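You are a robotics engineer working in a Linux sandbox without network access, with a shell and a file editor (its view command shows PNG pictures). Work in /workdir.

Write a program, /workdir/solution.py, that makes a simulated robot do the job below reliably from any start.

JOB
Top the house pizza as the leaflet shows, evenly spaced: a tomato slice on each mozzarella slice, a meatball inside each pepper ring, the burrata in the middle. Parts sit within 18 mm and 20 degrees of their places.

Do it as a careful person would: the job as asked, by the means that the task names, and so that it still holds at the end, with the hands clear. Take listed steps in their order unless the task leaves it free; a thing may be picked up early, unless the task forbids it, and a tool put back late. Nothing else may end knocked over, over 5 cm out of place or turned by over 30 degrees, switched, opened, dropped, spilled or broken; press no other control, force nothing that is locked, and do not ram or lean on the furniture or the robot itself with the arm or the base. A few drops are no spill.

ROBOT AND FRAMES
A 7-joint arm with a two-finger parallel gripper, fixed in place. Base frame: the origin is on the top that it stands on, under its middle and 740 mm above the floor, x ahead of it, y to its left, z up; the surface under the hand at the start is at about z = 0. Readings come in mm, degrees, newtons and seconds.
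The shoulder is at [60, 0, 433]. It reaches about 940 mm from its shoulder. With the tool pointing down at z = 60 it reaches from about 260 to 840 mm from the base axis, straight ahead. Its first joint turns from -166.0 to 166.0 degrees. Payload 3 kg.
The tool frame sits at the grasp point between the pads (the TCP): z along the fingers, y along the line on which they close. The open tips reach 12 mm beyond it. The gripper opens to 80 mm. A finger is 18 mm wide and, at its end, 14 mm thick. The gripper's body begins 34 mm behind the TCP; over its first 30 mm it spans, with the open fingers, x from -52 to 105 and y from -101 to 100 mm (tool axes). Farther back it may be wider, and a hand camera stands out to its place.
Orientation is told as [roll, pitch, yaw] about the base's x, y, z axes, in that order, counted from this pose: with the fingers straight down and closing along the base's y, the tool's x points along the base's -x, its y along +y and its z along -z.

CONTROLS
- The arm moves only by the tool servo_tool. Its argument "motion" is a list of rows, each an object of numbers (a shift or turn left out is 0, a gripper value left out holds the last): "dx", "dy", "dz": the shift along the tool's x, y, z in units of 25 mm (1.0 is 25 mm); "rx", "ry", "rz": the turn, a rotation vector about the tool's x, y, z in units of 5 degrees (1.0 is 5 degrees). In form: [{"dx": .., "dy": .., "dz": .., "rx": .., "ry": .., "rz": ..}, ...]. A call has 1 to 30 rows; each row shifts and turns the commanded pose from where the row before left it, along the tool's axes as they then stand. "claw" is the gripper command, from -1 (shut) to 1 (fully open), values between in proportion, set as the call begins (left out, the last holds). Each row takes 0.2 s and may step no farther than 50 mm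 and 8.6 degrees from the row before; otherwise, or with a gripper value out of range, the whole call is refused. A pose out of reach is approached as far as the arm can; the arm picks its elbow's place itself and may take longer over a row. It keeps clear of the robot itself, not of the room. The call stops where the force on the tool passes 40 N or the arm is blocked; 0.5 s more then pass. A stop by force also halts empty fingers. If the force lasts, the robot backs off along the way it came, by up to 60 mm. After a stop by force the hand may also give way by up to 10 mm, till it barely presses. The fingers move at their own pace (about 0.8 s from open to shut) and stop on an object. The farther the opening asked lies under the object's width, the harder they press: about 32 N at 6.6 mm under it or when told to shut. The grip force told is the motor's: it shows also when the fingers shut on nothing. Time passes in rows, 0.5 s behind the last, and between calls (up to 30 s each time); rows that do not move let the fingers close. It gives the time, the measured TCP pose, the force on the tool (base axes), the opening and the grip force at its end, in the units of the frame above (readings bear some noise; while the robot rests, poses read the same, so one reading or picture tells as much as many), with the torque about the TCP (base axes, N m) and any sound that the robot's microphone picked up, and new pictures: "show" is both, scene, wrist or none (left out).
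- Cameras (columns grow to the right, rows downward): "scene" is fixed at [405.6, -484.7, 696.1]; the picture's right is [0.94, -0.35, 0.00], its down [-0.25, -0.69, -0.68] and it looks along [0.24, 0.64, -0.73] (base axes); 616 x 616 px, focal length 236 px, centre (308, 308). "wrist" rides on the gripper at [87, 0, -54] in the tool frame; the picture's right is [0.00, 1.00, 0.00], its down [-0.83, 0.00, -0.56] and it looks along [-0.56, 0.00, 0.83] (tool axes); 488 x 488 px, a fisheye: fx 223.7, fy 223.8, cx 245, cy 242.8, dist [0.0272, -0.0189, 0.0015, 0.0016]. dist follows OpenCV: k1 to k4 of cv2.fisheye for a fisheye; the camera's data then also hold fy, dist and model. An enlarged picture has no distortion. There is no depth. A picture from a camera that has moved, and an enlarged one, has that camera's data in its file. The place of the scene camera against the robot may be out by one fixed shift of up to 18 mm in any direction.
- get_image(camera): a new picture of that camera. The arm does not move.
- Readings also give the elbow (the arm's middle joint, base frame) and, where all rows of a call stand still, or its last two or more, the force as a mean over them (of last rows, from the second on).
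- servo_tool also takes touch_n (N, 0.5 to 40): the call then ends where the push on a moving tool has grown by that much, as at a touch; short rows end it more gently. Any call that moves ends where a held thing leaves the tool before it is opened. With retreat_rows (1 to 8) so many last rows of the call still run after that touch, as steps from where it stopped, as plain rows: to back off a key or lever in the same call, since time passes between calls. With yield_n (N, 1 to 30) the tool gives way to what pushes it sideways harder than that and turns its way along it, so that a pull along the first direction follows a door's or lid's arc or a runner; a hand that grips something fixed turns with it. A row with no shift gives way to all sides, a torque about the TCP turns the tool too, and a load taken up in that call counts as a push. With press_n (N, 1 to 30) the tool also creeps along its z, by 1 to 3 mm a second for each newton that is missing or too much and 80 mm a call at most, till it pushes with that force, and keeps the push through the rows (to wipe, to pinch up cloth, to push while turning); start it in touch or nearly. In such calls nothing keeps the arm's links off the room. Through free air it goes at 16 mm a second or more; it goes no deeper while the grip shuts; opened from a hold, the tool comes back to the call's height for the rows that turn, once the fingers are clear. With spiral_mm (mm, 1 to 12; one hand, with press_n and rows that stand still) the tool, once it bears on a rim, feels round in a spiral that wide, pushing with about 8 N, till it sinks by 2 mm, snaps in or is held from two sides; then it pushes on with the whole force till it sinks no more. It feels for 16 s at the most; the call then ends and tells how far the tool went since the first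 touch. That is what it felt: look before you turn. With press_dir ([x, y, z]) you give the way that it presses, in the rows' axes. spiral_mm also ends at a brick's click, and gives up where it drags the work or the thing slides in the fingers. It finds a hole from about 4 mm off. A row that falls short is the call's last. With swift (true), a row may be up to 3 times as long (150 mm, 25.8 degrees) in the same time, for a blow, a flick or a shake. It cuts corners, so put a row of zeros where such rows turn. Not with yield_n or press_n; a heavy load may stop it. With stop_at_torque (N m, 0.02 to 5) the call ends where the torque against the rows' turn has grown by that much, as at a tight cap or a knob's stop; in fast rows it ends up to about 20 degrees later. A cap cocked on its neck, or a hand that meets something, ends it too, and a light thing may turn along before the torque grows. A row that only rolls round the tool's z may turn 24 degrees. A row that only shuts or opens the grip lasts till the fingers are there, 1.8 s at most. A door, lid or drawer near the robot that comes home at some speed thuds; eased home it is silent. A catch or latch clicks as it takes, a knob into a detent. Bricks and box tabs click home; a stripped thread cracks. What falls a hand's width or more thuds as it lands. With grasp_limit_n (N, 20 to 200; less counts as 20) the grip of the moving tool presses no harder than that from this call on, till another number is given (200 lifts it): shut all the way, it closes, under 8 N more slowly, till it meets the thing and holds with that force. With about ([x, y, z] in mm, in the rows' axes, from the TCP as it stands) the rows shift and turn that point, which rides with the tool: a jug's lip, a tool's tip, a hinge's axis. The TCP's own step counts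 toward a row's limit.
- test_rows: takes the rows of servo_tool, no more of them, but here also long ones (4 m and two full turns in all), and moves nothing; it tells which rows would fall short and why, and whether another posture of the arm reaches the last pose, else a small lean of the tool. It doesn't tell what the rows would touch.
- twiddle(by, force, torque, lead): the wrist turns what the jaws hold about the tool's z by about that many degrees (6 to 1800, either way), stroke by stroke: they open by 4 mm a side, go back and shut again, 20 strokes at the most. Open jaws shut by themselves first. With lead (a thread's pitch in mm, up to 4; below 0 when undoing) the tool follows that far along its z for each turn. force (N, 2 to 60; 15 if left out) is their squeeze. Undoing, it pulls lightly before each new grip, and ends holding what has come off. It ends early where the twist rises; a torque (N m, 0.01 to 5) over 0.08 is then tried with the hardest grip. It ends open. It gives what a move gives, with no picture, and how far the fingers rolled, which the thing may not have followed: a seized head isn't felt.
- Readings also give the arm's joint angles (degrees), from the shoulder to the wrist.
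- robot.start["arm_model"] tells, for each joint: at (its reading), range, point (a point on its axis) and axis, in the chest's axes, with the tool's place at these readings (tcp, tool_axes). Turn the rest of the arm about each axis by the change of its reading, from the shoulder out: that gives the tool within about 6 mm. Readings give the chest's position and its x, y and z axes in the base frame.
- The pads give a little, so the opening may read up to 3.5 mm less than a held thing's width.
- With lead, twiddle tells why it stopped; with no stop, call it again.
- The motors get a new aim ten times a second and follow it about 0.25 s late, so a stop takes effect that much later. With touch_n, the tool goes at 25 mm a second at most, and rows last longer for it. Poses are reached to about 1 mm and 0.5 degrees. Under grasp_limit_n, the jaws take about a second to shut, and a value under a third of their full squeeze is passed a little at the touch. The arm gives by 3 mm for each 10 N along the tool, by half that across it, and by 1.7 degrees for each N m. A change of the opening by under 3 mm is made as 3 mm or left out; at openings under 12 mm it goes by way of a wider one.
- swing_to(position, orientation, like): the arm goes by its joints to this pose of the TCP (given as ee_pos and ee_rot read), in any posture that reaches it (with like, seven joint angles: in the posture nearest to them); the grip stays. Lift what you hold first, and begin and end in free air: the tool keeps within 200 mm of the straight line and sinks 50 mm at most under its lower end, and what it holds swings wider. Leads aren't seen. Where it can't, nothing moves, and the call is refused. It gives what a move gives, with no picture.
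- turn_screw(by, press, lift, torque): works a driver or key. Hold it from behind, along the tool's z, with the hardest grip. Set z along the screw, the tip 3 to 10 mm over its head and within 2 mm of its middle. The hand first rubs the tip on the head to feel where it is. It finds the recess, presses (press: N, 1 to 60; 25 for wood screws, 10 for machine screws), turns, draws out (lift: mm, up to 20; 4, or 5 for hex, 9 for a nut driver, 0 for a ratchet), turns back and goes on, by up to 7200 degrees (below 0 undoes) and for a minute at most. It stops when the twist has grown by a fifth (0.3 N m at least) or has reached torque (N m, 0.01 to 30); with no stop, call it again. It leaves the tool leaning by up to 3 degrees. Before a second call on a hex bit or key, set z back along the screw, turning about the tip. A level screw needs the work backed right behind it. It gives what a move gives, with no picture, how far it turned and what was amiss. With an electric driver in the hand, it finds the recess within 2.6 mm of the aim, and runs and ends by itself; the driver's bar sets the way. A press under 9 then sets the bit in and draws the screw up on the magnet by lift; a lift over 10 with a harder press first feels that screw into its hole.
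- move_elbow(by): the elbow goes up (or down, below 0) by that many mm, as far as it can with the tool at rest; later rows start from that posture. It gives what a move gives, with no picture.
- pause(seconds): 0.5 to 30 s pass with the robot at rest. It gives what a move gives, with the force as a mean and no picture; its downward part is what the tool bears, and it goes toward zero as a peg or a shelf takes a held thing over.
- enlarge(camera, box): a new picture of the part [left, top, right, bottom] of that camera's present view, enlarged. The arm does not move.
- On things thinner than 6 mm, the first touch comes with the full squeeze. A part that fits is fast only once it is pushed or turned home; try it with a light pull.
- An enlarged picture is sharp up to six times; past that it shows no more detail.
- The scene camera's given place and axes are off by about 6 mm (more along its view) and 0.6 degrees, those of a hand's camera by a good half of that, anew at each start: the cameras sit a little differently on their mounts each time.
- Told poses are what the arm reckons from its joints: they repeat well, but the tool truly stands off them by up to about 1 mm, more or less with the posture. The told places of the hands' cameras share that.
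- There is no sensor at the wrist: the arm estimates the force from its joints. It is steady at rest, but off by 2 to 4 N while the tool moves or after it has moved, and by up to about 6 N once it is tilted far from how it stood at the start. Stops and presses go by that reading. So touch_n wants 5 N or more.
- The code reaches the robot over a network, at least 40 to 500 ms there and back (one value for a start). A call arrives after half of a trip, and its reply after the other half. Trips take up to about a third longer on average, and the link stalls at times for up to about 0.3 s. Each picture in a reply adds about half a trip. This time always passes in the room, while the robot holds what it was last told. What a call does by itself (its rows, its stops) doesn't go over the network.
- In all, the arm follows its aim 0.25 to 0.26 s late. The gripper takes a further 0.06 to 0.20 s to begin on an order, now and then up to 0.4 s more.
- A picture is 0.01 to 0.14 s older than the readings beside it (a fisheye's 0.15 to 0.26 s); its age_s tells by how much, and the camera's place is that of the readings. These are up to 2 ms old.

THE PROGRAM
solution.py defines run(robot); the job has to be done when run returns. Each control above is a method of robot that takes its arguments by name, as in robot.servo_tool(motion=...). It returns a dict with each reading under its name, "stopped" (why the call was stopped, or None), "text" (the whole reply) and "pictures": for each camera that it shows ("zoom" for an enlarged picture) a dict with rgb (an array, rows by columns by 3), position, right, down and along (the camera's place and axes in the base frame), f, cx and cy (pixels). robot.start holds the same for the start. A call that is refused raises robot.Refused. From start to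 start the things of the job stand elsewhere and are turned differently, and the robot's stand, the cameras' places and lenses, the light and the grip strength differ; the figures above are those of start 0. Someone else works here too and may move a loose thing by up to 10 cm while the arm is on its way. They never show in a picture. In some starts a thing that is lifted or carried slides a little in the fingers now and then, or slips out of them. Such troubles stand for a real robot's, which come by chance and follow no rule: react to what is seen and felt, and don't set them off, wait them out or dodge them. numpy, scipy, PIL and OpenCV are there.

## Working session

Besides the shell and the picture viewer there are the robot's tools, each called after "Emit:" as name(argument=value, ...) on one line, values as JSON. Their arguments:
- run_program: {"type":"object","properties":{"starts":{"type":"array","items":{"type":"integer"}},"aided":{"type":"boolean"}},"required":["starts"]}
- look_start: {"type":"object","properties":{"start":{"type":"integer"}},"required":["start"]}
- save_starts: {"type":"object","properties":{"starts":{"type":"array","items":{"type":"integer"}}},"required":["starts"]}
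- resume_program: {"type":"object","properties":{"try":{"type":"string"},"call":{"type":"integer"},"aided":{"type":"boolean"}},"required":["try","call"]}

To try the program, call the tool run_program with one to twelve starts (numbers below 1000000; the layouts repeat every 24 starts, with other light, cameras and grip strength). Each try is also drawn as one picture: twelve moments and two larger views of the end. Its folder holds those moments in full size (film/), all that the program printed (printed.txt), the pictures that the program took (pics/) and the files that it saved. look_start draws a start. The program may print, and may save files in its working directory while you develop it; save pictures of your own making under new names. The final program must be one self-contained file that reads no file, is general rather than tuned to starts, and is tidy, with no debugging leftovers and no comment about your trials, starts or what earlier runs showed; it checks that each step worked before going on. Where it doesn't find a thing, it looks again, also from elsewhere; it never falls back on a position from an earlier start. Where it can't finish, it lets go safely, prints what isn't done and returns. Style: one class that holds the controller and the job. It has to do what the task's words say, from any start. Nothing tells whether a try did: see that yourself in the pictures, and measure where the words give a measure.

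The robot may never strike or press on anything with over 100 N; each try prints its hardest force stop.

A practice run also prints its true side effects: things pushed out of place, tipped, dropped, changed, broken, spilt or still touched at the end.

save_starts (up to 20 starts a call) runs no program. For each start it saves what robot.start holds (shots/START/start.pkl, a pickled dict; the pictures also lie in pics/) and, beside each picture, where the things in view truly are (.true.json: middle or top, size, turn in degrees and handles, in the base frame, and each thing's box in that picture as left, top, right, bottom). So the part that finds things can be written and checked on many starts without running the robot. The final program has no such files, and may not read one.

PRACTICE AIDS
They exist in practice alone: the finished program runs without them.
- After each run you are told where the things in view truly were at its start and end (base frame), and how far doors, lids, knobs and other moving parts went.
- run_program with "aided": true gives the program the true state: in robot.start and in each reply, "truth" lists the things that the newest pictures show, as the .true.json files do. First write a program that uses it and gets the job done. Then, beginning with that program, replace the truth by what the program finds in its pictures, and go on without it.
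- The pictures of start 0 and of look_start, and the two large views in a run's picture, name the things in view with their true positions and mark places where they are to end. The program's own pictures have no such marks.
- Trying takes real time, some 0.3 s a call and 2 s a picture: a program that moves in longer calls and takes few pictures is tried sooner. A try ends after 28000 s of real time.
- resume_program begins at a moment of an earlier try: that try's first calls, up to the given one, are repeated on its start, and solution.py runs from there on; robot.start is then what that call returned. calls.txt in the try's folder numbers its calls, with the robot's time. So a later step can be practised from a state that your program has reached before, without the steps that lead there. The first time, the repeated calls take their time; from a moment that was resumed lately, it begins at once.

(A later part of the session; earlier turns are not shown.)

```bash
cd /workdir; sed -n 1,330p dev/p_see.py
```

```text
    # ---------------------------------------------------------------- pictures

    @staticmethod
    def ramp(values, zero, one):
        """A soft threshold that runs from 0 to 1 between two values."""
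        return np.clip((values - zero) / (one - zero), 0, 1)

    def take_picture(self):
        """A picture from the hand camera, taken at rest."""
        self.servo([{}], show="wrist")
        return self.reading["pictures"]["wrist"]

    def develop(self, picture):
        """A picture's camera, corrected for its mount, and its colour maps."""
        axes = np.c_[picture["right"], picture["down"], picture["along"]]
        rows, columns = np.indices(picture["rgb"].shape[:2])
        in_lens = np.hypot(columns - picture["cx"], rows - picture["cy"]) < 0.48 * len(rows)
        smooth = cv2.GaussianBlur(picture["rgb"].astype(np.float32), (0, 0), 0.7)
        logs = np.log(smooth + 6) - self.colour_cast
        red, warm = logs[..., 0] - logs[..., 1], logs[..., 1] - logs[..., 2]
        hue, chroma = np.degrees(np.arctan2(warm, red)), np.hypot(red, warm)
        ramp = self.ramp
        maps = {
            "green": ramp(red, -0.1, -0.3) * ramp(warm, 0.05, 0.2),
            "yellow": ramp(warm, 0.35, 0.7) * ramp(red, -0.2, 0.05) * ramp(hue, 42, 60),
            "red": ramp(red, 0.1, 0.32) * ramp(hue - 25 * ramp(red, 0.6, 1.1), 33, 23),
            "brown": ramp(chroma, 0.15, 0.35) * ramp(chroma, 1.05, 0.8) * ramp(hue, 19, 29) * ramp(hue, 68, 52),
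            "white": 1.6 * logs.min(-1) + 0.3 * ramp(warm, 0, 0.1) * ramp(chroma, 0.35, 0.2),
            "pale": ramp(chroma, 0.3, 0.2),
        }
        view = SimpleNamespace(
            picture=picture, logs=logs, maps=maps, eye=picture["position"] + axes @ self.mount_error[:3],
            axes=axes @ Rotation.from_rotvec(self.mount_error[3:], degrees=True).as_matrix(),
            clear=(in_lens & (rows < picture["cy"] + FINGER_ROW * picture["f"])).astype(np.float32))
        if self.held is not None:
            position, tool_axes = self.tool_frame()
            load = position + (self.held.offset + 1.2 * (self.held.outline - self.held.offset)) @ tool_axes.T
            cv2.fillConvexPoly(view.clear, cv2.convexHull(np.int32(np.transpose(self.project(view, load)))), 0)
        return view

    @staticmethod
    def project(view, points):
        """The columns and the rows of points in a fisheye picture."""
        x, y, z = np.moveaxis((points - view.eye) @ view.axes, -1, 0)
        picture, aside = view.picture, np.hypot(x, y) + 1e-9
        angle = np.minimum(np.arctan2(aside, z), 1.5)
        scale = angle * np.polyval([*picture["dist"][::-1], 1], angle ** 2) / aside
        return picture["cx"] + picture["f"] * scale * x, picture["cy"] + picture["fy"] * scale * y

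    def sample(self, view, points, *images):
        """The values of maps of a picture where these points appear."""
        columns, rows = self.project(view, points)
        return [ndimage.map_coordinates(image.astype(np.float32), [rows, columns], order=1) for image in images]

    def in_sight(self, eyes, points):
        """Whether neither the robot's plate nor the leaflet hides the points from the eyes."""
        share = np.linspace(0.02, 1, 25).reshape((-1,) + (1,) * max(eyes.ndim, points.ndim))
        line = points + share * (eyes - points)
        return np.minimum(self.plate_distance(line), self.leaflet_distance(line)).min(0) > 0

    def trace(self, view, colour, points, normals, reach):
        """How far along each normal the colour falls off most, and whether it clearly does."""
        offsets = np.linspace(-reach, reach, 41)
        lines = points[:, None] + offsets[:, None] * normals[:, None]
        values, clear = self.sample(view, lines, view.maps[colour], view.clear)
        pixel = np.linalg.norm(points.mean(0) - view.eye) / view.picture["f"]
        blur = max(pixel, 0.6) / (offsets[1] - offsets[0])
        fall = -ndimage.gaussian_filter1d(values, blur, order=1, mode="nearest") * blur * 3.5
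        peak = (fall * (1 - 0.4 * (offsets / reach) ** 2)).argmax(1)
        near = np.maximum(fall, 0) ** 4 * (np.abs(np.arange(len(offsets)) - peak[:, None]) <= 2 * blur)
        seen = (clear.min(1) > 0.5) & self.in_sight(view.eye, points + 3 * normals)
        return near @ offsets / (near.sum(1) + 1e-12), seen & (fall.max(1) > 0.2), seen

    @staticmethod
    def robust_fit(design, offsets, usable, spread, tolerance):
        """Least squares that sets outliers aside; spread is how far each unknown is expected from 0."""
        weights, scale = usable.astype(float), 4 * tolerance
        for _ in range(8):
            normal = design.T @ (weights[:, None] * design) + np.diag((tolerance / np.asarray(spread)) ** 2)
            solution = np.linalg.solve(normal, design.T @ (weights * offsets))
            misfit = offsets - design @ solution
            scale = max(0.6 * scale, tolerance)
            weights = usable / (1 + (misfit / scale) ** 2) ** 2
        return solution, usable & (np.abs(misfit) < 1.3 * tolerance)

    def overhead(self, view, centre, extent, cell, *images):
        """A level grid around a centre, and maps of a picture as seen from straight above on it."""
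        line = np.arange(-extent, extent + 1, cell)
        grid = centre + np.stack([*np.meshgrid(line, line, indexing="ij"), np.zeros((len(line),) * 2)], -1)
        return grid, self.sample(view, grid, *images)

    @staticmethod
    def ring_mean(image, clear, inner, outer):
        """The mean of what is in view between two radii (in cells) around each cell."""
        reach = int(np.ceil(outer))
        radius = np.hypot(*np.mgrid[-reach:reach + 1, -reach:reach + 1])
        kernel = ((radius >= inner) & (radius <= outer)).astype(np.float32)
        share = cv2.filter2D(clear, -1, kernel / kernel.sum())
        mean = cv2.filter2D(image * clear, -1, kernel / kernel.sum()) / np.maximum(share, 1e-3)
        return np.where(share > 0.45, mean, np.nan)

    @staticmethod
    def peaks(score, least, spacing):
        """The cells of the local maxima of a score, best first."""
        score = np.nan_to_num(score, nan=-1.0)
        cells = np.argwhere((score == ndimage.maximum_filter(score, spacing)) & (score > least))
        return [tuple(cell) for cell in cells[np.argsort(-score[tuple(cells.T)])]]

    # ---------------------------------------------------------------- finding board, pizza and leaflet

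    def green_patch(self):
        """The rectangle around the largest green patch that the hand camera sees; None without one."""
        view = self.develop(self.take_picture())
        grid, (green,) = self.overhead(view, np.r_[view.eye[:2], BOARD_TOP], 750, 5, view.maps["green"] * view.clear)
        green = ndimage.binary_opening(green > 0.5, iterations=2)
        labels, _ = ndimage.label(ndimage.binary_dilation(green, iterations=14))
        areas = np.bincount(labels[green], minlength=1)
        if areas.max() < 500:
            return None
        centre, size, yaw = cv2.minAreaRect(np.float32(grid[green & (labels == areas.argmax())][:, :2]))
        return SimpleNamespace(centre=np.r_[centre, 0], yaw=yaw + 90 * (size[1] > size[0]),
                               whole=np.allclose(sorted(size, reverse=True), 2 * BOARD_HALF, atol=35))

    def find_board(self):
        """Looks for the green board from where the hand is, and then from one bearing after another."""
        for bearing in (None, 45, 0, 90, -45, 135, -90):
            if bearing is not None:
                self.travel(self.survey_pose(SHOULDER + 420 * self.heading(bearing), bearing))
            patch = self.green_patch()
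            for _ in range(2):
                if patch is not None and not patch.whole:
                    self.travel(self.survey_pose(patch.centre, self.bearing(patch.centre)))
                    patch = self.green_patch()
            if patch is not None and patch.whole:
                self.board = patch
                return
        raise Setback("the board is not in sight")

    def balance_colours(self, views):
        """Takes the camera's colour cast from the grey table around the board."""
        samples = []
        for view in views:
            grid, (clear, *logs) = self.overhead(view, self.board.centre, 450, 10, view.clear, *view.logs.transpose(2, 0, 1))
            samples.append(np.stack(logs, -1)[(clear > 0.99) & (np.abs(self.off_board(grid) - 55) < 35)])
        samples = np.vstack(samples)
        self.colour_cast += np.median(samples - samples.mean(1, keepdims=True), axis=0)

    def fit_flat(self, views, colour, centre, yaw, edge, normals, heights, reaches):
        """Moves a level outline until it fits the pictures; gives centre, yaw and the points seen and fitting.

        The edge shows at the first of the heights from within the outline, and at the second from outside.
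        """
        for reach in reaches:
            turn = Rotation.from_euler("z", yaw, degrees=True)
            points, outward = centre + turn.apply(edge), turn.apply(normals)
            traces = [self.trace(view, colour, points + np.outer(np.where(
                np.sum((view.eye - points) * outward, 1) < 0, *heights), UP), outward, reach) for view in views]
            offsets, usable, seen = np.concatenate(traces, axis=1)
            design = np.c_[outward[:, :2], np.radians(np.cross(edge, normals)[:, 2]), np.ones(len(edge))]
            change, fits = self.robust_fit(np.tile(design, (len(views), 1)), offsets, usable > 0, (20, 20, 5, 1),
                                           1 + 0.007 * views[0].eye[2])
            centre, yaw = centre + np.r_[change[:2], 0], yaw + change[2]
        return centre, yaw, seen.sum(), fits.sum()

    def fit_board(self, views):
        side, share = self.combinations(range(0, 360, 90), np.linspace(-0.92, 0.92, 24))
        normals = self.heading(side).round()
        edge = (normals + share[:, None] * np.cross(UP, normals)) * np.r_[BOARD_HALF, 0]
        self.board.centre, self.board.yaw, _, _ = self.fit_flat(
            views, "green", self.board.centre, self.board.yaw, edge, normals, (BOARD_TOP, 0), (30, 14, 10))

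    def fit_pizza(self, views, centre):
        """The middle of the sauce near a guess, the share of its rim that is in view and the share of that which fits."""
        normals = self.heading(np.arange(0, 360, 5))
        centre, _, seen, fitting = self.fit_flat(views, "red", centre, 0.0, SAUCE_RADIUS * normals, normals,
                                                 (SAUCE_TOP, CRUST_TOP), (20, 12, 10))
        return centre, seen / len(normals), fitting / max(seen, 1)

    def find_pizza(self, views):
        """The middle of the red disc on the board; None if the pictures show none."""
        red = clear = 0
        for view in views:
            grid, flat = self.overhead(view, self.board.centre + SAUCE_TOP * UP, 450, 6,
                                       view.maps["red"] * view.clear, view.clear)
            red, clear = red + flat[0], clear + flat[1]
        red, clear, radius = red / np.maximum(clear, 1e-3), np.minimum(clear, 1), SAUCE_RADIUS / 6
        score = self.ring_mean(red, clear, 0.6 * radius, radius) - self.ring_mean(red, clear, radius, 1.3 * radius)
        for cell in self.peaks(np.where(self.off_board(grid) < 60, score, 0), 0.25, int(radius))[:3]:
            centre, seen, support = self.fit_pizza(views, grid[cell] * [1, 1, 0])
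            if seen > 0.5 and support > 0.45:
                return centre
        return None

    def follow_pizza(self, view):
        """Notes if the pizza, with all that lies on it, is no longer where it was."""
        centre, seen, support = self.fit_pizza([view], self.pizza)
        if seen < 0.5 or self.apart(view.eye, self.pizza) > 1.2 * view.eye[2]:
            return
        if support < 0.45:
            centre = self.find_pizza([view])
        if centre is not None and self.apart(centre, self.pizza) > 12:
            for thing in self.things:
                if self.apart(thing.centre, self.pizza) < PAN_RADIUS:
                    thing.centre = thing.centre + centre - self.pizza
                    self.unsettle([thing], 10)
            self.pizza = centre

    def sheet_match(self, views, stands, spacing):
        """How well the leaflet's red drawings match the pictures, at each stand (foot, yaw, lean and cant)."""
        along, down = self.combinations(np.arange(6, SHEET_WIDTH, spacing), np.arange(62, SHEET_LENGTH, spacing))
        reach = np.min([np.hypot((along - x) / a, (down - y) / b) for x, y, a, b in SHEET_DRAWINGS], axis=0)
        drawn = self.ramp(reach, 1.1, 0.9)
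        run, rise, _ = self.heading(SHEET_SLOPE)
        sheet = np.c_[along - SHEET_WIDTH / 2, np.outer(SHEET_LENGTH - down, (run, rise)) + (STAND_LIP, 0)]
        points = stands[:, None, :3] + sheet @ Rotation.from_euler("ZYX", stands[:, 3:], degrees=True).as_matrix().transpose(0, 2, 1)
        weights = drawn - drawn.mean()
        return sum(self.sample(view, points, (0.65 - view.maps["pale"]) * view.clear)[0] @ weights for view in views) / (
            weights @ drawn)

    def fit_stand(self, views, stand, steps):
        """The match and the stand that fit the pictures best, searched from a stand by these steps."""
        fit = optimize.minimize(lambda change: -self.sheet_match(views, (stand + change @ steps)[None], 6)[0],
                                np.zeros(len(steps)), method="Nelder-Mead",
                                options={"initial_simplex": np.eye(len(steps) + 1, len(steps)), "xatol": 0.03, "fatol": 0.001})
        return -fit.fun, stand + fit.x @ steps

    def find_leaflet(self, views):
        """Finds the leaflet that faces the pizza, upright or tipped, and with it which way its plan lies."""
        yaw, aside, away = self.combinations(self.board.yaw + np.add.outer(range(0, 360, 90), range(-14, 15, 7)).ravel(),
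                                             range(-260, 261, 20), range(100, 420, 16))
        feet = self.pizza + aside[:, None] * self.heading(yaw) + away[:, None] * self.heading(yaw + 90)
        stands = np.c_[feet, yaw, 0 * yaw, 0 * yaw]
        scores = np.concatenate([self.sheet_match(views, batch, 25) for batch in np.array_split(stands, 10)])
        steps = np.diag([12, 12, 12, 4, 4, 4])
        upright, tipped = (max((self.fit_stand(views, stand, free) for stand in stands[np.argsort(-scores)[:3]]),
                               key=lambda fit: fit[0]) for free in (steps[[0, 1, 3]], steps))
        match, stand = tipped if tipped[0] > 1.1 * upright[0] else upright
        if match < 0.6:
            raise Setback("the leaflet is not in sight")
        self.leaflet = SimpleNamespace(foot=stand[:3], axes=Rotation.from_euler("ZYX", stand[3:], degrees=True).as_matrix())
        self.plan_top = stand[3] + 90 + self.wrap(self.board.yaw - stand[3], 90)

    def map_out(self, pictures):
        """Finds everything in pictures from all sides, and finds it anew once the camera is calibrated."""
        self.balance_colours([self.develop(picture) for picture in pictures])
        for _ in range(2):
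            views = [self.develop(picture) for picture in pictures]
            self.fit_board(views)
            self.pizza = self.find_pizza(views)
            if self.pizza is None:
                raise Setback("the pizza is not in sight")
            self.find_leaflet(views)
            self.things = []
            for picture in pictures:
                self.absorb(self.develop(picture))

    def look(self):
        view = self.develop(self.take_picture())
        self.follow_pizza(view)
        self.absorb(view)

    # ---------------------------------------------------------------- finding the toppings

    def candidates(self, view):
        """Spots in a picture that have a topping's colour and about its size."""
        names = ("white", "pale", "yellow", "red", "brown")
        grid, (clear, *flat) = self.overhead(view, np.r_[view.eye[:2], 22], min(1.3 * view.eye[2], 560), CELL,
                                             view.clear, *(view.maps[name] for name in names))
        flat = dict(zip(names, flat))
        clear = clear * (self.off_board(grid) < SEARCH_MARGIN).astype(np.float32)
        found = []
        for kind in ("mozzarella", "ring", "tomato", "meatball"):
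            image, radius = flat[KINDS[kind].colour], KINDS[kind].radius / CELL
            inside = self.ring_mean(image, clear, 0.75 * radius * (kind == "ring"), (1 if kind == "ring" else 0.8) * radius)
            score = inside - self.ring_mean(image, clear, 1.1 * radius, (1.3 if kind == "tomato" else 1.5) * radius)
            if kind == "mozzarella":
                score *= self.ring_mean(flat["pale"], clear, 0, 0.7 * radius) > 0.7
            found += [(kind, grid[cell]) for cell in self.peaks(score, 0.22, int(1.5 * radius))[:8]]
        return found

    def settle(self, kind, eye, point):
        """Where on the line of sight through a point a topping would rest, and its up direction."""
        for _ in range(3):
            height, up = self.resting(kind, point)
            point = eye + (point - eye) * (height - eye[2]) / (point[2] - eye[2])
        return point, up

    def fit_outline(self, view, kind, centre, up):
        """Moves a topping's middle across the line of sight until its outline fits the picture."""
        size, angle = KINDS[kind], np.radians(np.arange(0, 360, 7.5))
        model = self.outline(kind, up)
        terms = [np.cos(angle), np.sin(angle), np.ones_like(angle)]
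        terms += [wave(order * angle) for order in (2, 4) for wave in (np.cos, np.sin)]
        spread = (8, 8, 0.4, 0.25, 0.25) + (0.5 if kind == "ring" else 0.01,) * 2
        for reach in (10, 7, 5):
            distance, sight = np.linalg.norm(centre - view.eye), self.unit(centre - view.eye)
            across = self.unit(np.cross(view.axes[:, 1], sight))
            frame = np.array([across, np.cross(sight, across)])
            normals = np.c_[terms[0], terms[1]] @ frame
            flat = (model - np.outer(model @ sight, sight)) * (distance / (distance + model @ sight))[:, None]
            points = centre + normals * (flat @ normals.T).max(0)[:, None]
            offsets, usable, seen = self.trace(view, size.colour, points, normals, reach)
            change, fits = self.robust_fit(np.transpose(terms), offsets, usable, spread, 0.7 + 0.002 * distance)
            centre = centre + change[:2] @ frame
        fit = SimpleNamespace(kind=kind, centre=centre, seen=seen.mean(), support=fits.sum() / max(seen.sum(), 1))
        self.describe(view, fit, points + change[:2] @ frame, frame)
        return fit

    def describe(self, view, fit, outline, frame):
        """Adds to a fit how its inside is coloured, how uneven that is and what lies around it."""
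        colour, middle = KINDS[fit.kind].colour, outline.mean(0)
        core = (0.62 * (outline - middle) * np.sqrt(np.linspace(0.02, 1, 8))[:, None, None]).reshape(-1, 3)
        maps = [view.clear] + [view.maps[name] for name in (colour, "pale", "green")]
        inside, rim, around = (self.sample(view, middle + offsets, *maps)
                               for offsets in (core, 0.88 * (outline - middle), 1.35 * (outline - middle)))
        shown = (inside[0] > 0.5) & self.in_sight(view.eye, middle + core)
        count = max(shown.sum(), 1)
        plane, values = np.c_[core @ frame.T, np.ones(len(core))] * shown[:, None], inside[1] * shown
        fit.relief = np.linalg.norm(values - plane @ np.linalg.lstsq(plane, values, rcond=None)[0]) / np.sqrt(count)
        fit.fill = inside[2 if colour == "white" else 1] @ shown / count
        fit.pale_rim = rim[2].mean()
        fit.contrast = values.sum() / count - np.median(around[1])
        fit.ground = np.maximum(around[2], around[3]) @ around[0] / max(around[0].sum(), 1)

    def seeded_fits(self, view):
        """The tomato slices on the pizza, where their five seeds tell them from the sauce."""
        cell, kind = CELL / 2, "tomato"
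        grid, (clear, red, pallor) = self.overhead(view, self.pizza + 39 * UP, PAN_RADIUS, cell, view.clear,
                                                   view.maps["red"], view.logs[..., 1] - view.logs[..., 0])
```

```bash
cd /workdir; sed -n '331,$p' dev/p_see.py
```

```text
        specks = (ndimage.gaussian_filter(pallor, 0.9) - ndimage.gaussian_filter(pallor, 2.5)) * (clear > 0.99)
        score = np.zeros_like(specks)
        for turn in range(0, 72, 8):
            shifts = np.round(SEED_RADIUS / cell * self.heading(turn + 36 * np.arange(10))[:, :2]).astype(int)
            around = np.array([np.roll(specks, shift, (0, 1)) for shift in shifts])
            score = np.maximum(score, around[::2].min(0) - np.maximum(around[1::2].max(0), 0))
        score *= self.ring_mean(red, clear, 0, 1.5 * SEED_RADIUS / cell) > 0.85
        return [SimpleNamespace(kind=kind, centre=grid[peak] - KINDS[kind].height / 2 * UP, seen=1.0, support=1.0)
                for peak in self.peaks(score, 0.03, 25)]

    # ---------------------------------------------------------------- keeping track of the toppings

    def off_line(self, view, fit, point):
        """How far a point lies from the line of sight to a fit."""
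        return np.linalg.norm(np.cross(point - view.eye, self.unit(fit.centre - view.eye)))

    def slant(self, view, point):
        """The sine of the angle between the line of sight to a point and the vertical."""
        return self.apart(point, view.eye) / np.linalg.norm(point - view.eye)

    def convincing(self, view, fit, support):
        """Whether a fit shows a topping of its kind by itself, with at least that share of its outline."""
        spot, _ = self.settle(fit.kind, view.eye, fit.centre)
        reach = self.apart(spot, self.pizza)
        if fit.seen < 0.4 or fit.support < support or self.slant(view, fit.centre) > 0.76:
            return False
        if fit.kind == "ring":
            return fit.fill < 0.6
        if fit.kind == "tomato" and reach < SAUCE_RADIUS:
            return False
        return fit.fill > 0.8 and fit.contrast > 0.25 and (reach < PAN_RADIUS + 25 or fit.ground > 0.7)

    def absent(self, view, fit):
        """Whether a fit shows that the topping which it started from is not there."""
        if fit.seen < 0.55 or self.slant(view, fit.centre) > 0.62:
            return False
        if fit.kind == "tomato" and self.apart(fit.centre, self.pizza) < SAUCE_RADIUS:
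            return fit.fill < 0.4
        if fit.kind == "mozzarella" and self.nearest("tomato", fit.centre, 25):
            return fit.pale_rim < 0.08
        return fit.support < 0.45

    def stack_fits(self, view, base, top):
        """The fits of a mozzarella slice and of a tomato slice on it, near two guesses; none if there is no stack."""
        height = SAUCE_TOP + KINDS["mozzarella"].height
        fits = [self.fit_outline(view, kind, np.r_[guess[:2], height + side * KINDS[kind].height / 2], UP)
                for kind, guess, side in (("mozzarella", base, -1), ("tomato", top, 1))]
        covered = fits[0].fill < 0.8 and fits[0].pale_rim > 0.2 and fits[1].fill > 0.4 and self.apart(fits[0].centre, fits[1].centre) < 25
        return fits if covered and min(fit.seen for fit in fits) > 0.4 and fits[0].support > 0.48 < fits[1].support else []

    def sightings(self, view, checks):
        """The toppings that a picture shows, starting with the fits made at the known ones."""
        fits = []

        def fresh(kind, point):
            return all(KINDS[fit.kind].colour != KINDS[kind].colour or self.off_line(view, fit, point) > 18 for fit in fits)

        def add(found):
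            for fit in found:
                if fresh(fit.kind, fit.centre):
                    fits.append(fit)

        add(fit for _, fit in checks if self.convincing(view, fit, 0.55))
        if self.apart(view.eye, self.pizza) < 1.2 * view.eye[2]:
            add(self.seeded_fits(view))
        guesses = [(kind, *self.settle(kind, view.eye, point)) for kind, point in self.candidates(view)]
        for kind, point, up in guesses:
            if fresh(kind, point):
                fit = self.fit_outline(view, kind, point, up)
                add([fit] * bool(self.convincing(view, fit, 0.65)))
        slices = [(item.kind, item.centre) for item in self.things + fits]
        if min(self.surplus("tomato"), self.surplus("mozzarella")) < 0:
            slices += [guess[:2] for guess in guesses]
        for kind, point in slices:
            if kind == "tomato" and self.apart(point, self.pizza) < SAUCE_RADIUS and fresh("mozzarella", point - 11 * UP):
                base = self.nearest("mozzarella", point, 25)
                add(self.stack_fits(view, point if base is None else base.centre, point))
        return fits

    def ray(self, view, fit):
        """Two weighted equations in a topping's middle and the camera's mount error, from one sighting."""
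        line = fit.centre - view.eye
        across = self.heading(self.bearing(fit.centre, view.eye) + 90)
        frame = np.array([across, np.cross(self.unit(line), across) / (1 + 6 * self.slant(view, fit.centre) ** 4)])
        mount = -np.c_[frame @ view.axes, np.radians(np.cross(line, frame) @ view.axes)]
        doubt = (0.3 + 0.002 * np.linalg.norm(line)) / (fit.seen * fit.support)
        return np.c_[frame, mount, frame @ fit.centre + mount @ self.mount_error] / doubt

    @staticmethod
    def bounds(centre, doubts):
        """Equations of the same form that hold a topping near a point, with a doubt for each axis."""
        return np.c_[np.eye(3), np.zeros((3, 6)), centre] / np.array(doubts)[:, None]

    def new_thing(self, kind, centre, doubt, closest):
        """A topping resting near a point; closest is the distance from which its kind is known."""
        height, up = self.resting(kind, centre)
        thing = SimpleNamespace(kind=kind, centre=np.r_[centre[:2], height], up=up, tries=0, closest=closest, missed=None)
        self.unsettle([thing], doubt)
        return thing

    def unsettle(self, things, doubt):
        """Drops the sightings of toppings that may have shifted since."""
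        for thing in things:
            thing.rays = [self.bounds(thing.centre, (doubt, doubt, np.inf))]

    def locate(self, thing):
        """Places a topping by its sightings: at its resting height, or higher once a try has failed there."""
        rays = np.vstack(thing.rays)

        def solve(height, doubt):
            rows = np.vstack([rays, self.bounds(height * UP, (np.inf, np.inf, doubt))])
            return np.linalg.lstsq(rows[:, :3], rows[:, 9] - rows[:, 3:9] @ self.mount_error, rcond=None)[0]

        for _ in range(2):
            height, thing.up = self.resting(thing.kind, thing.centre)
            thing.centre = solve(height, 0.05)
        free = solve(height, 5.0)
        thing.free = free[2] - height
        if thing.tries > 1 and free[2] > height + 3:
            thing.centre = free

    def calibrate(self):
        """Finds how the hand camera sits on its mount, from toppings seen from several poses before any was touched."""
        rows = [np.c_[np.diag(1 / MOUNT_DOUBT), np.zeros(6)]]
        for thing in self.things:
            own = np.vstack(thing.rays + [self.bounds(thing.centre, (np.inf, np.inf, 1 + 20 * np.hypot(*thing.up[:2])))])
            rows.append(own[:, 3:] - own[:, :3] @ np.linalg.lstsq(own[:, :3], own[:, 3:], rcond=None)[0])
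        rows = np.vstack(rows)
        self.mount_error, _ = self.robust_fit(rows[:, :6], rows[:, 6], np.ones(len(rows), bool), 100 * MOUNT_DOUBT, 3.0)

    def surplus(self, kind):
        """How many more toppings of a kind are known than the leaflet asks for."""
        return sum(item.kind == kind for item in self.things + [self.held] if item) - len(STEPS[kind])

    def knows(self, thing):
        return any(thing is other for other in self.things)

    def forget(self, thing):
        self.things = [other for other in self.things if other is not thing]

    def miss(self, thing, direction):
        """Forgets a topping that is one too many, or that was also missed from another direction."""
        if self.surplus(thing.kind) > 0 or (thing.missed is not None and self.angle(thing.missed, direction) > OTHER_VIEW):
            self.forget(thing)
        elif thing.missed is None:
            thing.missed = direction

    def absorb(self, view):
        """Updates the known toppings from a picture: adds new ones, and drops those that are plainly gone."""
        checks = [(thing, self.fit_outline(view, thing.kind, thing.centre, thing.up)) for thing in self.things
                  if self.sample(view, thing.centre[None], view.clear)[0] > 0.5 and self.slant(view, thing.centre) < 0.76]
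        found = []
        for fit in self.sightings(view, checks):
            distance = np.linalg.norm(fit.centre - view.eye)
            alike = [thing for thing in self.things if KINDS[thing.kind].colour == KINDS[fit.kind].colour]
            thing = min(alike, key=lambda other: self.off_line(view, fit, other.centre), default=None)
            offset = np.inf if thing is None else self.off_line(view, fit, thing.centre)
            if offset > 28:
                thing = self.new_thing(fit.kind, self.settle(fit.kind, view.eye, fit.centre)[0], 30, np.inf)
                self.things.append(thing)
            elif offset > (4 + 0.025 * distance) * (1 if self.touched else 2):
                self.unsettle([thing], 30)
            if KINDS[fit.kind].colour == "white" and distance < thing.closest and fit.fill > 0.8:
                thing.kind = "burrata" if fit.relief > 0.046 else "mozzarella"
                thing.closest = distance
            thing.rays.append(self.ray(view, fit))
            thing.missed = None
            found.append(thing)
        for thing, fit in checks:
            if not any(thing is other for other in found) and self.absent(view, fit):
                self.miss(thing, view.eye - thing.centre)
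        if not self.touched:
            self.calibrate()
        for thing in sorted(self.things, key=lambda other: other.kind == "tomato"):
            self.locate(thing)
```

```bash
cd /workdir; ls runs runs/018*; for d in runs/01[5-8]*; do echo $d; grep -h "set_opening" $d/log.txt 2>/dev/null | awk '{print $2, $6, $7}' | tr '\n' ';' | cut -c1-1800; echo; done
```

```text
runs:
002_start1
004_start5
005_start0
007_start0
008_start21
009_start21
010_start21
011_start21
011_start45
012_start45
013_start45
014_start45
014_start69
015_start1
015_start4
016_start10
016_start14
016_start22
016_start5
016_start8
016_start9
017_start29
017_start38
017_start46
017_start69
018_start14
018_start2
018_start22
018_start5

runs/018_start14:
calls.txt
film
film.png
log.txt
meta.jsonl
pics
printed.txt
solution.py

runs/018_start2:
calls.txt
film
film.png
log.txt
meta.jsonl
pics
printed.txt
solution.py

runs/018_start22:
calls.txt
film
film.png
log.txt
meta.jsonl
pics
printed.txt
solution.py

runs/018_start5:
calls.txt
film
film.png
log.txt
meta.jsonl
pics
printed.txt
solution.py
runs/015_start1
(64.0) w=64.0 g=0.0;(44.0) w=46.4 g=8.2;(57.0) w=57.4 g=0.1;(68.0) w=68.5 g=0.0;(49.5) w=49.9 g=2.2;(61.0) w=60.6 g=0.1;(68.0) w=67.7 g=0.0;(49.5) w=50.1 g=1.4;(61.0) w=60.5 g=0.1;(68.0) w=68.5 g=0.1;(49.5) w=49.9 g=1.5;(61.0) w=60.8 g=0.1;(66.0) w=65.8 g=0.1;(46.0) w=49.6 g=13.2;(59.0) w=59.5 g=0.1;(66.0) w=65.6 g=0.1;(46.0) w=49.4 g=14.0;(59.0) w=59.5 g=0.0;(66.0) w=65.4 g=0.2;(46.0) w=49.8 g=14.8;(59.0) w=58.9 g=0.0;(39.5) w=39.5 g=1.1;(51.0) w=50.6 g=0.0;(58.0) w=57.6 g=0.1;(39.5) w=40.2 g=2.3;(51.0) w=51.0 g=0.1;(58.0) w=57.9 g=0.0;(39.5) w=39.4 g=1.6;(51.0) w=50.6 g=0.0;(46.0) w=46.6 g=0.0;(26.5) w=29.1 g=9.2;(39.0) w=39.2 g=0.1;(46.0) w=46.2 g=0.1;(26.5) w=29.0 g=10.0;(39.0) w=39.0 g=0.0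;(46.0) w=46.1 g=0.0;(26.5) w=29.3 g=11.5;(39.0) w=39.4 g=0.0;

runs/015_start4
(64.0) w=63.9 g=0.1;(44.0) w=45.9 g=13.1;(57.0) w=56.7 g=0.1;(68.0) w=67.8 g=0.1;(49.5) w=47.4 g=2.2;(61.0) w=60.9 g=0.1;(68.0) w=68.1 g=0.0;(49.5) w=49.2 g=1.0;(61.0) w=61.2 g=0.0;(68.0) w=68.4 g=0.1;(49.5) w=49.8 g=1.7;(61.0) w=60.6 g=0.1;(66.0) w=65.7 g=0.0;(46.0) w=48.9 g=21.6;(59.0) w=58.8 g=0.1;(66.0) w=66.0 g=0.1;(46.0) w=47.7 g=14.9;(59.0) w=58.8 g=0.1;(66.0) w=65.7 g=0.1;(46.0) w=45.9 g=0.0;(80) w=79.8 g=0.1;(66.0) w=65.7 g=0.1;(46.0) w=48.6 g=19.8;(59.0) w=58.5 g=0.1;(39.5) w=39.3 g=0.4;(51.0) w=50.7 g=0.1;(58.0) w=57.6 g=0.1;(39.5) w=38.7 g=2.5;(51.0) w=50.7 g=0.0;(58.0) w=57.6 g=0.1;(39.5) w=37.2 g=3.0;(51.0) w=51.3 g=0.1;(46.0) w=46.2 g=0.0;(26.5) w=28.5 g=14.2;(39.0) w=38.7 g=0.0;(46.0) w=45.6 g=0.1;(26.5) w=28.8 g=19.5;(39.0) w=38.7 g=0.2;(46.0) w=45.9 g=0.1;(26.5) w=28.8 g=16.7;(39.0) w=39.0 g=0.1;

runs/016_start10
(64.0) w=64.0 g=0.0;(44.0) w=45.8 g=6.7;(57.0) w=56.7 g=0.1;(68.0) w=67.6 g=0.0;(49.5) w=48.1 g=1.8;(61.0) w=61.1 g=0.1;(68.0) w=68.0 g=0.1;(49.5) w=49.6 g=2.0;(61.0) w=61.3 g=0.0;(68.0) w=68.5 g=0.0;(49.5) w=50.0 g=1.1;(61.0) w=60.9 g=0.1;(66.0) w=65.7 g=0.1;(46.0) w=48.3 g=13.6;(59.0) w=59.0 g=0.0;(66.0) w=66.1 g=0.0;(46.0) w=48.9 g=14.2;(59.0) w=58.8 g=0.1;(66.0) w=65.9 g=0.2;(46.0) w=49.6 g=17.8;(59.0) w=59.4 g=0.1;(39.5) w=39.9 g=1.8;(80) w=79.6 g=0.1;(58.0) w=57.5 g=0.0;(39.5) w=39.9 g=1.3;(51.0) w=50.8 g=0.1;(58.0) w=58.0 g=0.1;(39.5) w=39.1 g=2.2;(51.0) w=51.0 g=0.1;(58.0) w=58.0 g=0.0;(39.5) w=39.3 g=2.2;(51.0) w=51.0 g=0.0;(46.0) w=46.2 g=0.1;(26.5) w=29.0 g=10.4;(39.0) w=38.9 g=0.0;(46.0) w=46.0 g=0.0;(26.5) w=28.6 g=12.6;(39.0) w=38.6 g=0.1;(46.0) w=45.6 g=0.1;(26.5) w=29.0 g=10.9;(39.0) w=39.1 g=0.1;

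runs/016_start14
(64.0) w=64.0 g=0.1;(44.0) w=45.2 g=11.2;(57.0) w=57.2 g=0.1;(68.0) w=68.2 g=0.2;(49.5) w=49.5 g=1.1;(61.0) w=60.5 g=0.0;(68.0) w=67.5 g=0.0;(49.5) w=49.0 g=1.9;(61.0) w=61.0 g=0.1;(68.0) w=68.0 g=0.1;(49.5) w=48.2 g=1.9;(61.0) w=61.2 g=0.2;(66.0) w=66.2 g=0.1;(46.0) w=49.0 g=25.3;(59.0) w=59.0 g=0.1;(66.0) w=66.0 g=0.1;(46.0) w=49.0 g=19.1;(59.0) w=59.0 g=0.0;(66.0) w=66.0 g=0.0;(46.0) w=48.2 g=15.7;(80) w=79.8 g=0.0;(66.0) w=65.8 g=0.0;(46.0) w=48.0 g=11.9;(59.0) w=59.0 g=0.0;(39.5) w=38.0 g=2.9;(51.0) w=51.0 g=0.1;

runs/016_start22
(64.0) w=64.0 g=0.1;(44.0) w=46.5 g=9.0;(57.0) w=56.6 g=0.1;(68.0) w=67.6 g=0.1;(49.5) w=50.1 g=1.1;

runs/016_start5

runs/016_start8
(64.0) w=64.0 g=0.0;(44.0) w=45.4 g=6.1;(57.0) w=57.3 g=0.1;(68.0) w=68.5 g=0.0;(49.5) w=49.8 g=1.1;(61.0) w=60.7 g=0.1;(68.0) w=67.6 g=0.0;(49.5) w=42.8 g=0.5;(61.0) w=60.5 g=0.2;(68.0) w=67.4 g=0.1;(49.5) w=49.8 g=1.8;(61.0) w=60.9 g=0.1;(66.0) w=65.7 g=0.0;(46.0) w=49.6 g=16.1;(59.0) w=59.4 g=0.1;(66.0) w=66.6 g=0.0;(46.0) w=48.5 g=11.5;(59.0) w=58.6 g=0.0;(66.0) w=65.5 g=0.1;(46.0) w=49.1 g=15.5;(59.0) w=59.0 g=0.0;(39.5) w=39.5 g=1.6;(51.0) w=50.4 g=0.0;(58.0) w=57.5 g=0.0;(39.5) w=39.9 g=1.4;(51.0) w=50.8 g=0.1;(58.0) w=57.8 g=0.1;(39.5) w=37.0 g=3.5;(51.0) w=50.6 g=0.0;(46.0) w=45.6 g=0.1;(26.5) w=29.4 g=12.2;(39.0) w=39.3 g=0.1;(46.0) w=46.2 g=0.1;(26.5) w=28.8 g=10.5;(39.0) w=38.6 g=0.1;(46.0) w=45.8 g=0.0;(26.5) w=29.0 g=12.9;(39.0) w=38.9 g=0.1;

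runs/016_start9
(64.0) w=64.0 g=0.1;(44.0) w=45.8 g=8.6;(57.0) w=56.7 g=0.1;(68.0) w=67.6 g=0.1;(49.5) w=47.6 g=3.7;(61.0) w=60.8 g=0.1;(68.0) w=67.9 g=0.0;(49.5) w=43.2 g=10.0;(61.0) w=60.6 g=0.1;(68.0) w=67.6 g=0.1;(49.5) w=49.1 g=3.7;(61.0) w=60.6 g=0.1;(66.0) w=65.5 g=0.1;(46.0) w=48.9 g=19.6;(59.0) w=59.0 g=0.0;(66.0) w=66.0 g=0.1;(46.0) w=49.4 g=18.9;(59.0) w=59.3 g=0.2;(66.0) w=66.3 g=0.0;(46.0) w=49.4 g=19.6;(59.0) w=59.3 g=0.0;(39.5) w=33.3 g=12.3;(51.0) w=50.4 g=0.0;(58.0) w=57.5 g=0.1;(39.5) w=39.5 g=0.0;(51.0) w=50.7 g=0.0;(58.0) w=57.7 g=0.0;(39.5) w=38.7 g=1.7;(51.0) w=50.7 g=0.1;(46.0) w=45.8 g=0.2;(26.5) w=28.9 g=13.5;(39.0) w=38.7 g=0.1;(46.0) w=45.8 g=0.1;(26.5) w=29.1 g=13.4;(39.0) w=39.0 g=0.0;(46.0) w=46.0 g=0.0;(26.5) w=28.6 g=10.7;(39.0) w=38.7 g=0.2;

runs/017_start29

runs/017_start38
(64.0) w=64.0 g=0.0;(44.0) w=46.1 g=7.0;(57.0) w=57.1 g=0.1;(68.0) w=68.2 g=0.1;(49.5) w=49.8 g=2.2;(61.0) w=60.6 g=0.2;(68.0) w=67.6 g=0.0;(49.5) w=50.2 g=1.6;(61.0) w=61.0 g=0.1;(68.0) w=67.9 g=0.1;(49.5) w=49.7 g=2.0;(61.0) w=60.6 g=0.1;(66.0) w=65.6 g=0.1;(46.0) w=49.9 g=13.9;(59.0) w=58.9 g=0.1;(66.0) w=65.9 g=0.1;(46.0) w=49.8 g=12.3;(80) w=79.8 g=0.1;(66.0) w=65.8 g=0.2;(46.0) w=49.3 g=11.0;(59.0) w=59.3 g=0.0;(66.0) w=66.2 g=0.0;(46.0) w=48.8 g=11.9;(59.0) w=58.8 g=0.0;(39.5) w=40.3 g=1.5;(51.0) w=50.8 g=0.1;

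runs/017_start46
(64.0) w=63.9 g=0.1;(44.0) w=46.5 g=9.6;(57.0) w=56.7 g=0.0;(68.0) w=67.6 g=0.0;(49.5) w=44.3 g=8.9;(80) w=80.0 g=0.0;(68.0) w=67.9 g=0.0;(49.5) w=49.6 g=2.5;(61.0) w=61.1 g=0.0;(68.0) w=67.9 g=0.0;(49.5) w=44.6 g=9.6;(80) w=80.0 g=0.1;(68.0) w=67.9 g=0.1;(49.5) w=49.3 g=1.9;(61.0) w=61.4 g=0.1;(68.0) w=68.2 g=0.1;(49.5) w=50.2 g=1.6;(61.0) w=60.8 g=0.0;(66.0) w=66.0 g=0.1;(46.0) w=49.9 g=13.7;(59.0) w=58.9 g=0.0;(66.0) w=66.0 g=0.1;(46.0) w=48.4 g=9.5;(59.0) w=59.5 g=0.1;(66.0) w=66.3 g=0.0;(46.0) w=48.7 g=9.8;(59.0) w=58.6 g=0.1;(39.5) w=38.1 g=3.3;(51.0) w=50.8 g=0.0;(58.0) w=58.0 g=0.0;(39.5) w=35.6 g=11.7;(51.0) w=51.5 g=0.1;(58.0) w=58.3 g=0.1;(39.5) w=40.6 g=1.9;(51.0) w=51.1 g=0.0;(46.0) w=46.2 g=0.2;(26.5) w=29.1 g=9.1;(39.0) w=39.1 g=0.1;

runs/017_start69
(64.0) w=63.9 g=0.0;(44.0) w=46.2 g=5.9;(57.0) w=57.0 g=0.1;(68.0) w=68.1 g=0.2;(49.5) w=49.9 g=2.1;(61.0) w=60.5 g=0.1;(68.0) w=67.6 g=0.0;(49.5) w=50.1 g=0.9;(61.0) w=61.0 g=0.0;(68.0) w=68.1 g=0.0;(49.5) w=49.7 g=1.4;(61.0) w=60.5 g=0.1;(66.0) w=65.5 g=0.1;(46.0) w=49.5 g=10.5;(59.0) w=59.3 g=0.0;(66.0) w=66.5 g=0.1;(46.0) w=48.8 g=9.8;(59.0) w=58.7 g=0.1;(66.0) w=65.8 g=0.1;(46.0) w=50.1 g=12.4;(59.0) w=59.1 g=0.1;(39.5) w=39.8 g=1.9;(51.0) w=50.6 g=0.1;(58.0) w=57.5 g=0.1;(39.5) w=40.2 g=1.7;(51.0) w=51.1 g=0.0;(58.0) w=58.2 g=0.0;(39.5) w=39.8 g=1.6;(51.0) w=50.6 g=0.1;(46.0) w=45.8 g=0.0;(26.5) w=29.4 g=8.3;(39.0) w=38.4 g=0.1;(46.0) w=46.5 g=0.0;(26.5) w=29.2 g=7.4;(39.0) w=39.1 g=0.0;(46.0) w=46.2 g=0.0;(26.5) w=26.2 g=0.1;(80) w=80.0 g=0.0;(46.0) w=46.0 g=0.0;(26.5) w=29.4 g=9.2;(39.0) w=39.3 g=0.0;

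runs/018_start14
(64.0) w=64.0 g=0.1;(44.0) w=45.2 g=11.9;(57.0) w=57.0 g=0.0;(68.0) w=68.0 g=0.1;(49.0) w=47.0 g=3.0;(61.0) w=60.5 g=0.1;(68.0) w=67.5 g=0.1;(49.0) w=49.0 g=2.1;(61.0) w=61.0 g=0.0;(68.0) w=68.0 g=0.0;(49.0) w=49.2 g=1.5;(61.0) w=61.2 g=0.1;(66.0) w=66.2 g=0.0;(46.0) w=49.0 g=24.2;(59.0) w=59.0 g=0.1;(66.0) w=66.0 g=0.0;(46.0) w=49.0 g=19.9;(59.0) w=59.0 g=0.2;(66.0) w=66.0 g=0.0;(46.0) w=48.2 g=15.7;(59.0) w=59.2 g=0.1;(39.0) w=33.2 g=1.6;(51.0) w=51.2 g=0.0;(58.0) w=58.2 g=0.1;(39.0) w=32.2 g=12.8;(35.9) w=29.0 g=13.4;(51.0) w=50.8 g=0.1;(58.0) w=57.8 g=0.0;(39.0) w=39.0 g=1.9;(51.0) w=51.2 g=0.0;(46.0) w=46.2 g=0.0;(26.5) w=28.8 g=16.0;(39.0) w=38.8 g=0.2;(46.0) w=45.8 g=0.0;(26.5) w=28.5 g=16.9;(39.0) w=38.5 g=0.1;(58.0) w=57.5 g=0.0;(46.0) w=45.5 g=0.0;(26.5) w=28.2 g=15.2;(39.0) w=39.0 g=0.0;(46.0) w=46.0 g=0.0;(26.5) w=28.8 g=16.0;(39.0) w=38.8 g=0.1;

runs/018_start2
(64.0) w=64.0 g=0.0;(44.0) w=46.2 g=7.1;(41.4) w=41.6 g=0.0;(57.0) w=57.5 g=0.0;(64.0) w=64.5 g=0.1;(68.0) w=68.5 g=0.0;(49.0) w=49.6 g=0.2;(46.5) w=47.0 g=1.7;(61.0) w=60.9 g=0.1;

runs/018_start22
(64.0) w=64.0 g=0.0;(44.0) w=45.9 g=9.0;(57.0) w=56.8 g=0.1;(68.0) w=67.9 g=0.0;(49.0) w=49.5 g=1.8;(61.0) w=61.4 g=0.0;(68.0) w=68.2 g=0.1;(49.0) w=49.3 g=0.1;(46.2) w=46.3 g=0.0;(61.0) w=61.4 g=0.2;(68.0) w=68.2 g=0.0;(49.0) w=49.4 g=1.7;(61.0) w=61.4 g=0.1;(68.0) w=68.2 g=0.0;(49.0) w=48.8 g=0.3;(61.0) w=61.2 g=0.0;(66.0) w=66.2 g=0.0;(46.0) w=49.8 g=14.7;(59.0) w=58.8 g=0.0;(66.0) w=65.7 g=0.0;(46.0) w=48.5 g=8.6;(59.0) w=59.5 g=0.2;(66.0) w=65.5 g=0.1;(46.0) w=48.8 g=10.2;(59.0) w=58.8 g=0.1;(39.0) w=39.5 g=2.6;(51.0) w=51.4 g=0.1;(58.0) w=58.2 g=0.0;(39.0) w=38.7 g=2.1;(51.0) w=51.0 g=0.1;(58.0) w=57.9 g=0.1;(39.0) w=39.5 g=1.8;(51.0) w=50.4 g=0.1;(46.0) w=45.5 g=0.0;(26.5) w=29.0 g=11.1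;(39.0) w=39.0 g=0.0;(46.0) w=46.0 g=0.1;(26.5) w=29.0 g=8.7;(39.0) w=39.0 g=0.2;(46.0) w=46.0 g=0.1;(26.5) w=28.9 g=10.9;(39.0) w=38.9 g=0.0;

runs/018_start5
(64.0) w=64.1 g=0.1;(44.0) w=45.7 g=7.9;(57.0) w=56.7 g=0.1;(68.0) w=67.7 g=0.1;(49.0) w=49.1 g=1.9;(61.0) w=61.0 g=0.1;(68.0) w=68.0 g=0.0;(49.0) w=49.3 g=1.4;(61.0) w=61.4 g=0.0;(68.0) w=68.4 g=0.0;(49.0) w=47.9 g=2.9;(61.0) w=60.8 g=0.2;(66.0) w=65.9 g=0.0;(46.0) w=49.1 g=16.4;(59.0) w=59.2 g=0.2;(66.0) w=66.2 g=0.1;(46.0) w=48.4 g=11.7;(59.0) w=59.4 g=0.1;(66.0) w=66.4 g=0.0;(46.0) w=49.3 g=19.6;(59.0) w=59.4 g=0.1;(39.0) w=39.4 g=0.1;(36.3) w=36.4 g=0.0;(51.0) w=51.5 g=0.0;(58.0) w=58.3 g=0.1;(39.0) w=38.7 g=5.6;(51.0) w=50.9 g=0.1;(58.0) w=58.0 g=0.1;(39.0) w=39.2 g=1.9;(51.0) w=51.3 g=0.1;(58.0) w=58.3 g=0.1;(39.0) w=39.2 g=1.8;(51.0) w=51.3 g=0.2;(46.0) w=46.3 g=0.0;(26.5) w=28.8 g=10.8;(39.0) w=38.9 g=0.1;(46.0) w=45.7 g=0.1;(26.5) w=28.6 g=11.9;(39.0) w=38.7 g=0.1;(46.0) w=45.7 g=0.1;(26.5) w=29.2 g=12.3;(39.0) w=39.1 g=0.0;
```

```bash
cd /workdir; cat dev/build.sh dev/lg.sh dev/show.py dev/replay.py dev/sub.py dev/data.py
```

```text
#!/bin/bash
cd /workdir
case $1 in
 stub) cat dev/p_head.py dev/p_motion.py dev/p_stub.py dev/p_job.py dev/p_log.py dev/p_tail.py > solution.py;;
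 log) cat dev/p_head.py dev/p_motion.py dev/p_see.py dev/p_job.py dev/p_log.py dev/p_tail.py > solution.py;;
 final) cat dev/p_head.py dev/p_motion.py dev/p_see.py dev/p_job.py dev/p_tail.py > solution.py;;
esac
python3 -m py_compile solution.py && wc -l solution.py
#!/bin/bash
# lg.sh run from to : log between two picture numbers
awk -v a=$2 -v b=$3 '/picture [0-9]+/{n=$2} n>=a&&n<=b' /workdir/runs/$1/log.txt | grep -vE "route \(|plan_grasp|plan_release|  ! " | sed 's/^ *//; s/cpu=[0-9.]* //; s/-> None//; s/\.0\b//g; s/, /,/g' | cut -c1-${4:-150}
import sys,cv2,numpy as np; sys.path.insert(0,'/workdir/dev'); from data import *
cols,size=int(sys.argv[1]),int(sys.argv[2]); ims=[]
for a in sys.argv[3:]:
    run,ns=a.split(':'); S=shots(run)
    for n in ns.split(','):
        m=S[int(n)]; im=cv2.resize(cv2.imread(m['file']),(size,size),interpolation=cv2.INTER_AREA if size<488 else cv2.INTER_CUBIC)
        cv2.putText(im,f"{run[4:]} {n} {m['tag'][-14:]}",(3,14),0,0.45,(0,255,255),1); ims.append(im)
while len(ims)%cols: ims.append(ims[0]*0)
cv2.imwrite('/workdir/dev/m.png',np.vstack([np.hstack(ims[i:i+cols]) for i in range(0,len(ims),cols)]))
"""Replays the pictures of a run through the perception and compares with the truth."""
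from bench import *
import multiprocessing as mp
def work(run):
    k,M=known(run); c=S.PizzaTopper(NS(start={})); out=[]; E=[]
    c.board=NS(centre=k.board.centre+[10,-12,0],yaw=k.board.yaw+2)
    SV=[m for m in M if m['tag']=='survey'][:4]; t0=time.time()
    c.map_out([cam.load(m['file']) for m in SV]); world=[]
    for m in SV:
        for t in things(m):
            if not any(c.apart(t.centre,w.centre)<5 for w in world): world.append(t)
    def compare(world,n,limit):
        for t in c.things:
            d=[c.apart(t.centre,w.centre) if w.kind==t.kind else 999 for w in world]+[999]
            if min(d)>limit: out.append(f"{n}:false {t.kind} {t.centre.round()} {min(d):.0f}")
        for w in world:
            if c.nearest(w.kind,w.centre,limit) is None: out.append(f"{n}:missing {w.kind} {w.centre}")
    compare(world,'survey',7)
    err=np.array([c.nearest(w.kind,w.centre,7).centre-w.centre for w in world if c.nearest(w.kind,w.centre,7)])
    head=f"{run[-11:]} {time.time()-t0:.0f}s n={len(c.things)} mean {err.mean(0).round(1)} max {np.abs(err).max(0).round(1)} board {(c.board.centre-k.board.centre)[:2].round(1)} {c.wrap(c.board.yaw-k.board.yaw,180):.1f} pizza {(c.pizza-k.pizza)[:2].round(1)} mount {c.mount_error.round(2)}"
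    last=None; t0=time.time(); n=0
    for m in M[SV[-1]['n']+1:]:
        c.reading=m; p,A=c.tool_frame(); T=things(m); h=m['held']
        if h and not any(t.kind==h['kind'] and np.linalg.norm(t.centre-p-A@h['offset'])<16 for t in T):
            if c.held is None and last_t is not None: c.things=[t for t in c.things if t is not last_t]
            c.held=None; continue
        if h and c.held is None:
            off=np.array(h['offset']); c.held=NS(kind=h['kind'],offset=off,outline=off+c.outline(h['kind'],A@h['up'])@A)
            c.things=[t for t in c.things if t is not last_t]; c.touched=True; c.unsettle(c.things,1.5)
        if not h and c.held is not None:
            if 'put' in m['tag']:
                t=min([t for t in T if t.kind==c.held.kind],key=lambda t:c.apart(t.centre,p+A@S.CAMERA)); c.unsettle(c.things,1.5); c.things.append(c.new_thing(t.kind,t.centre+[1.5,-1.5,0],6,0))
            c.held=None
        if p[2]<60 or 'survey' in m['tag'] or (last is not None and np.linalg.norm(p-last)<8 and h): continue
        last=p; before=list(c.things); piz=c.pizza
        c.take_picture=lambda:cam.load(m['file']); c.look(); n+=1
        if piz is not c.pizza: out.append(f"{m['n']}:pizza {c.pizza-k.pizza}")
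        if h: T=[t for t in T if np.linalg.norm(t.centre-p-A@h['offset'])>16]
        dist=lambda t:min([c.apart(t.centre,w.centre) for w in T if w.kind==t.kind]+[999])
        for t in before:
            if not any(t is o for o in c.things) and dist(t)<10: out.append(f"{m['n']}:dropped {t.kind} {t.centre.round()}")
        for t in c.things:
            if not any(t is o for o in before): out.append(f"{m['n']}:{'FALSE' if dist(t)>8 else 'new'} {t.kind} {t.centre.round()}")
            elif dist(t)<20:
                w=min([w for w in T if w.kind==t.kind],key=lambda w:c.apart(t.centre,w.centre))
                if np.linalg.norm(t.centre-w.centre)>4.5 and not getattr(t,'told',0): t.told=1; out.append(f"{m['n']}:off {t.kind} {t.centre.round()} {(t.centre-w.centre).round()}")
        if m['tag']=='pick/look':
            tip=p+A[:,2]*85; last_t=min(c.things,key=lambda t:np.linalg.norm(t.centre-tip))
            w=min([w for w in T if w.kind==last_t.kind] or T,key=lambda w:c.apart(last_t.centre,w.centre)); e=last_t.centre-w.centre; y=np.radians(c.pose()[3])
            E.append((last_t.kind,e[0]*np.cos(y)+e[1]*np.sin(y),-e[0]*np.sin(y)+e[1]*np.cos(y),e[2],last_t.free))
    a=np.array([e[1:] for e in E] or [[0]*4])
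    return head+f"\n     {(time.time()-t0)/max(n,1):.2f}s grasp mean {a.mean(0).round(1)} max {np.abs(a).max(0).round(1)} mount {c.mount_error.round(2)}"+''.join('\n     '+o for o in out[:9]),E
if __name__=='__main__':
    runs=[r for r in RUNS if any(r.endswith('start'+a) or a in r[-14:-7] and len(a)==3 for a in sys.argv[1:])] if sys.argv[1:] else RUNS
    with mp.Pool(2) as P: R=P.map(work,runs,1)
    for r,_ in R: print(r)
    E=sum([e for _,e in R],[])
    for k in S.KINDS:
        a=np.array([e[1:] for e in E if e[0]==k])
        if len(a): print(k,len(a),np.median(a,0).round(1),a.std(0).round(1))
def sub(path,*pairs):
    path='/workdir/dev/'+path; p=open(path).read()
    for a,b in pairs:
        assert a in p,(path,a)
        p=p.replace(a,b)
    open(path,'w').write(p)
def between(path,a,b,new):
    path='/workdir/dev/'+path; p=open(path).read(); i=p.index(a); j=p.index(b,i+1) if b else len(p)
    open(path,'w').write(p[:i]+new+p[j:])
import json,glob,sys,numpy as np
sys.path.insert(0,'/workdir/dev'); import cam
from truths import NAME
def shots(run):
    run=run if '/' in run else '/workdir/runs/'+run
    files=sorted(glob.glob(run+'/pics/*_wrist.png'),key=lambda f:int(f.split('/')[-1].split('_')[0]))[1:]
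    out=[]
    for l,f in zip(open(run+'/meta.jsonl'),files):
        m=json.loads(l); m['file']=f; out.append(m)
    return out
```

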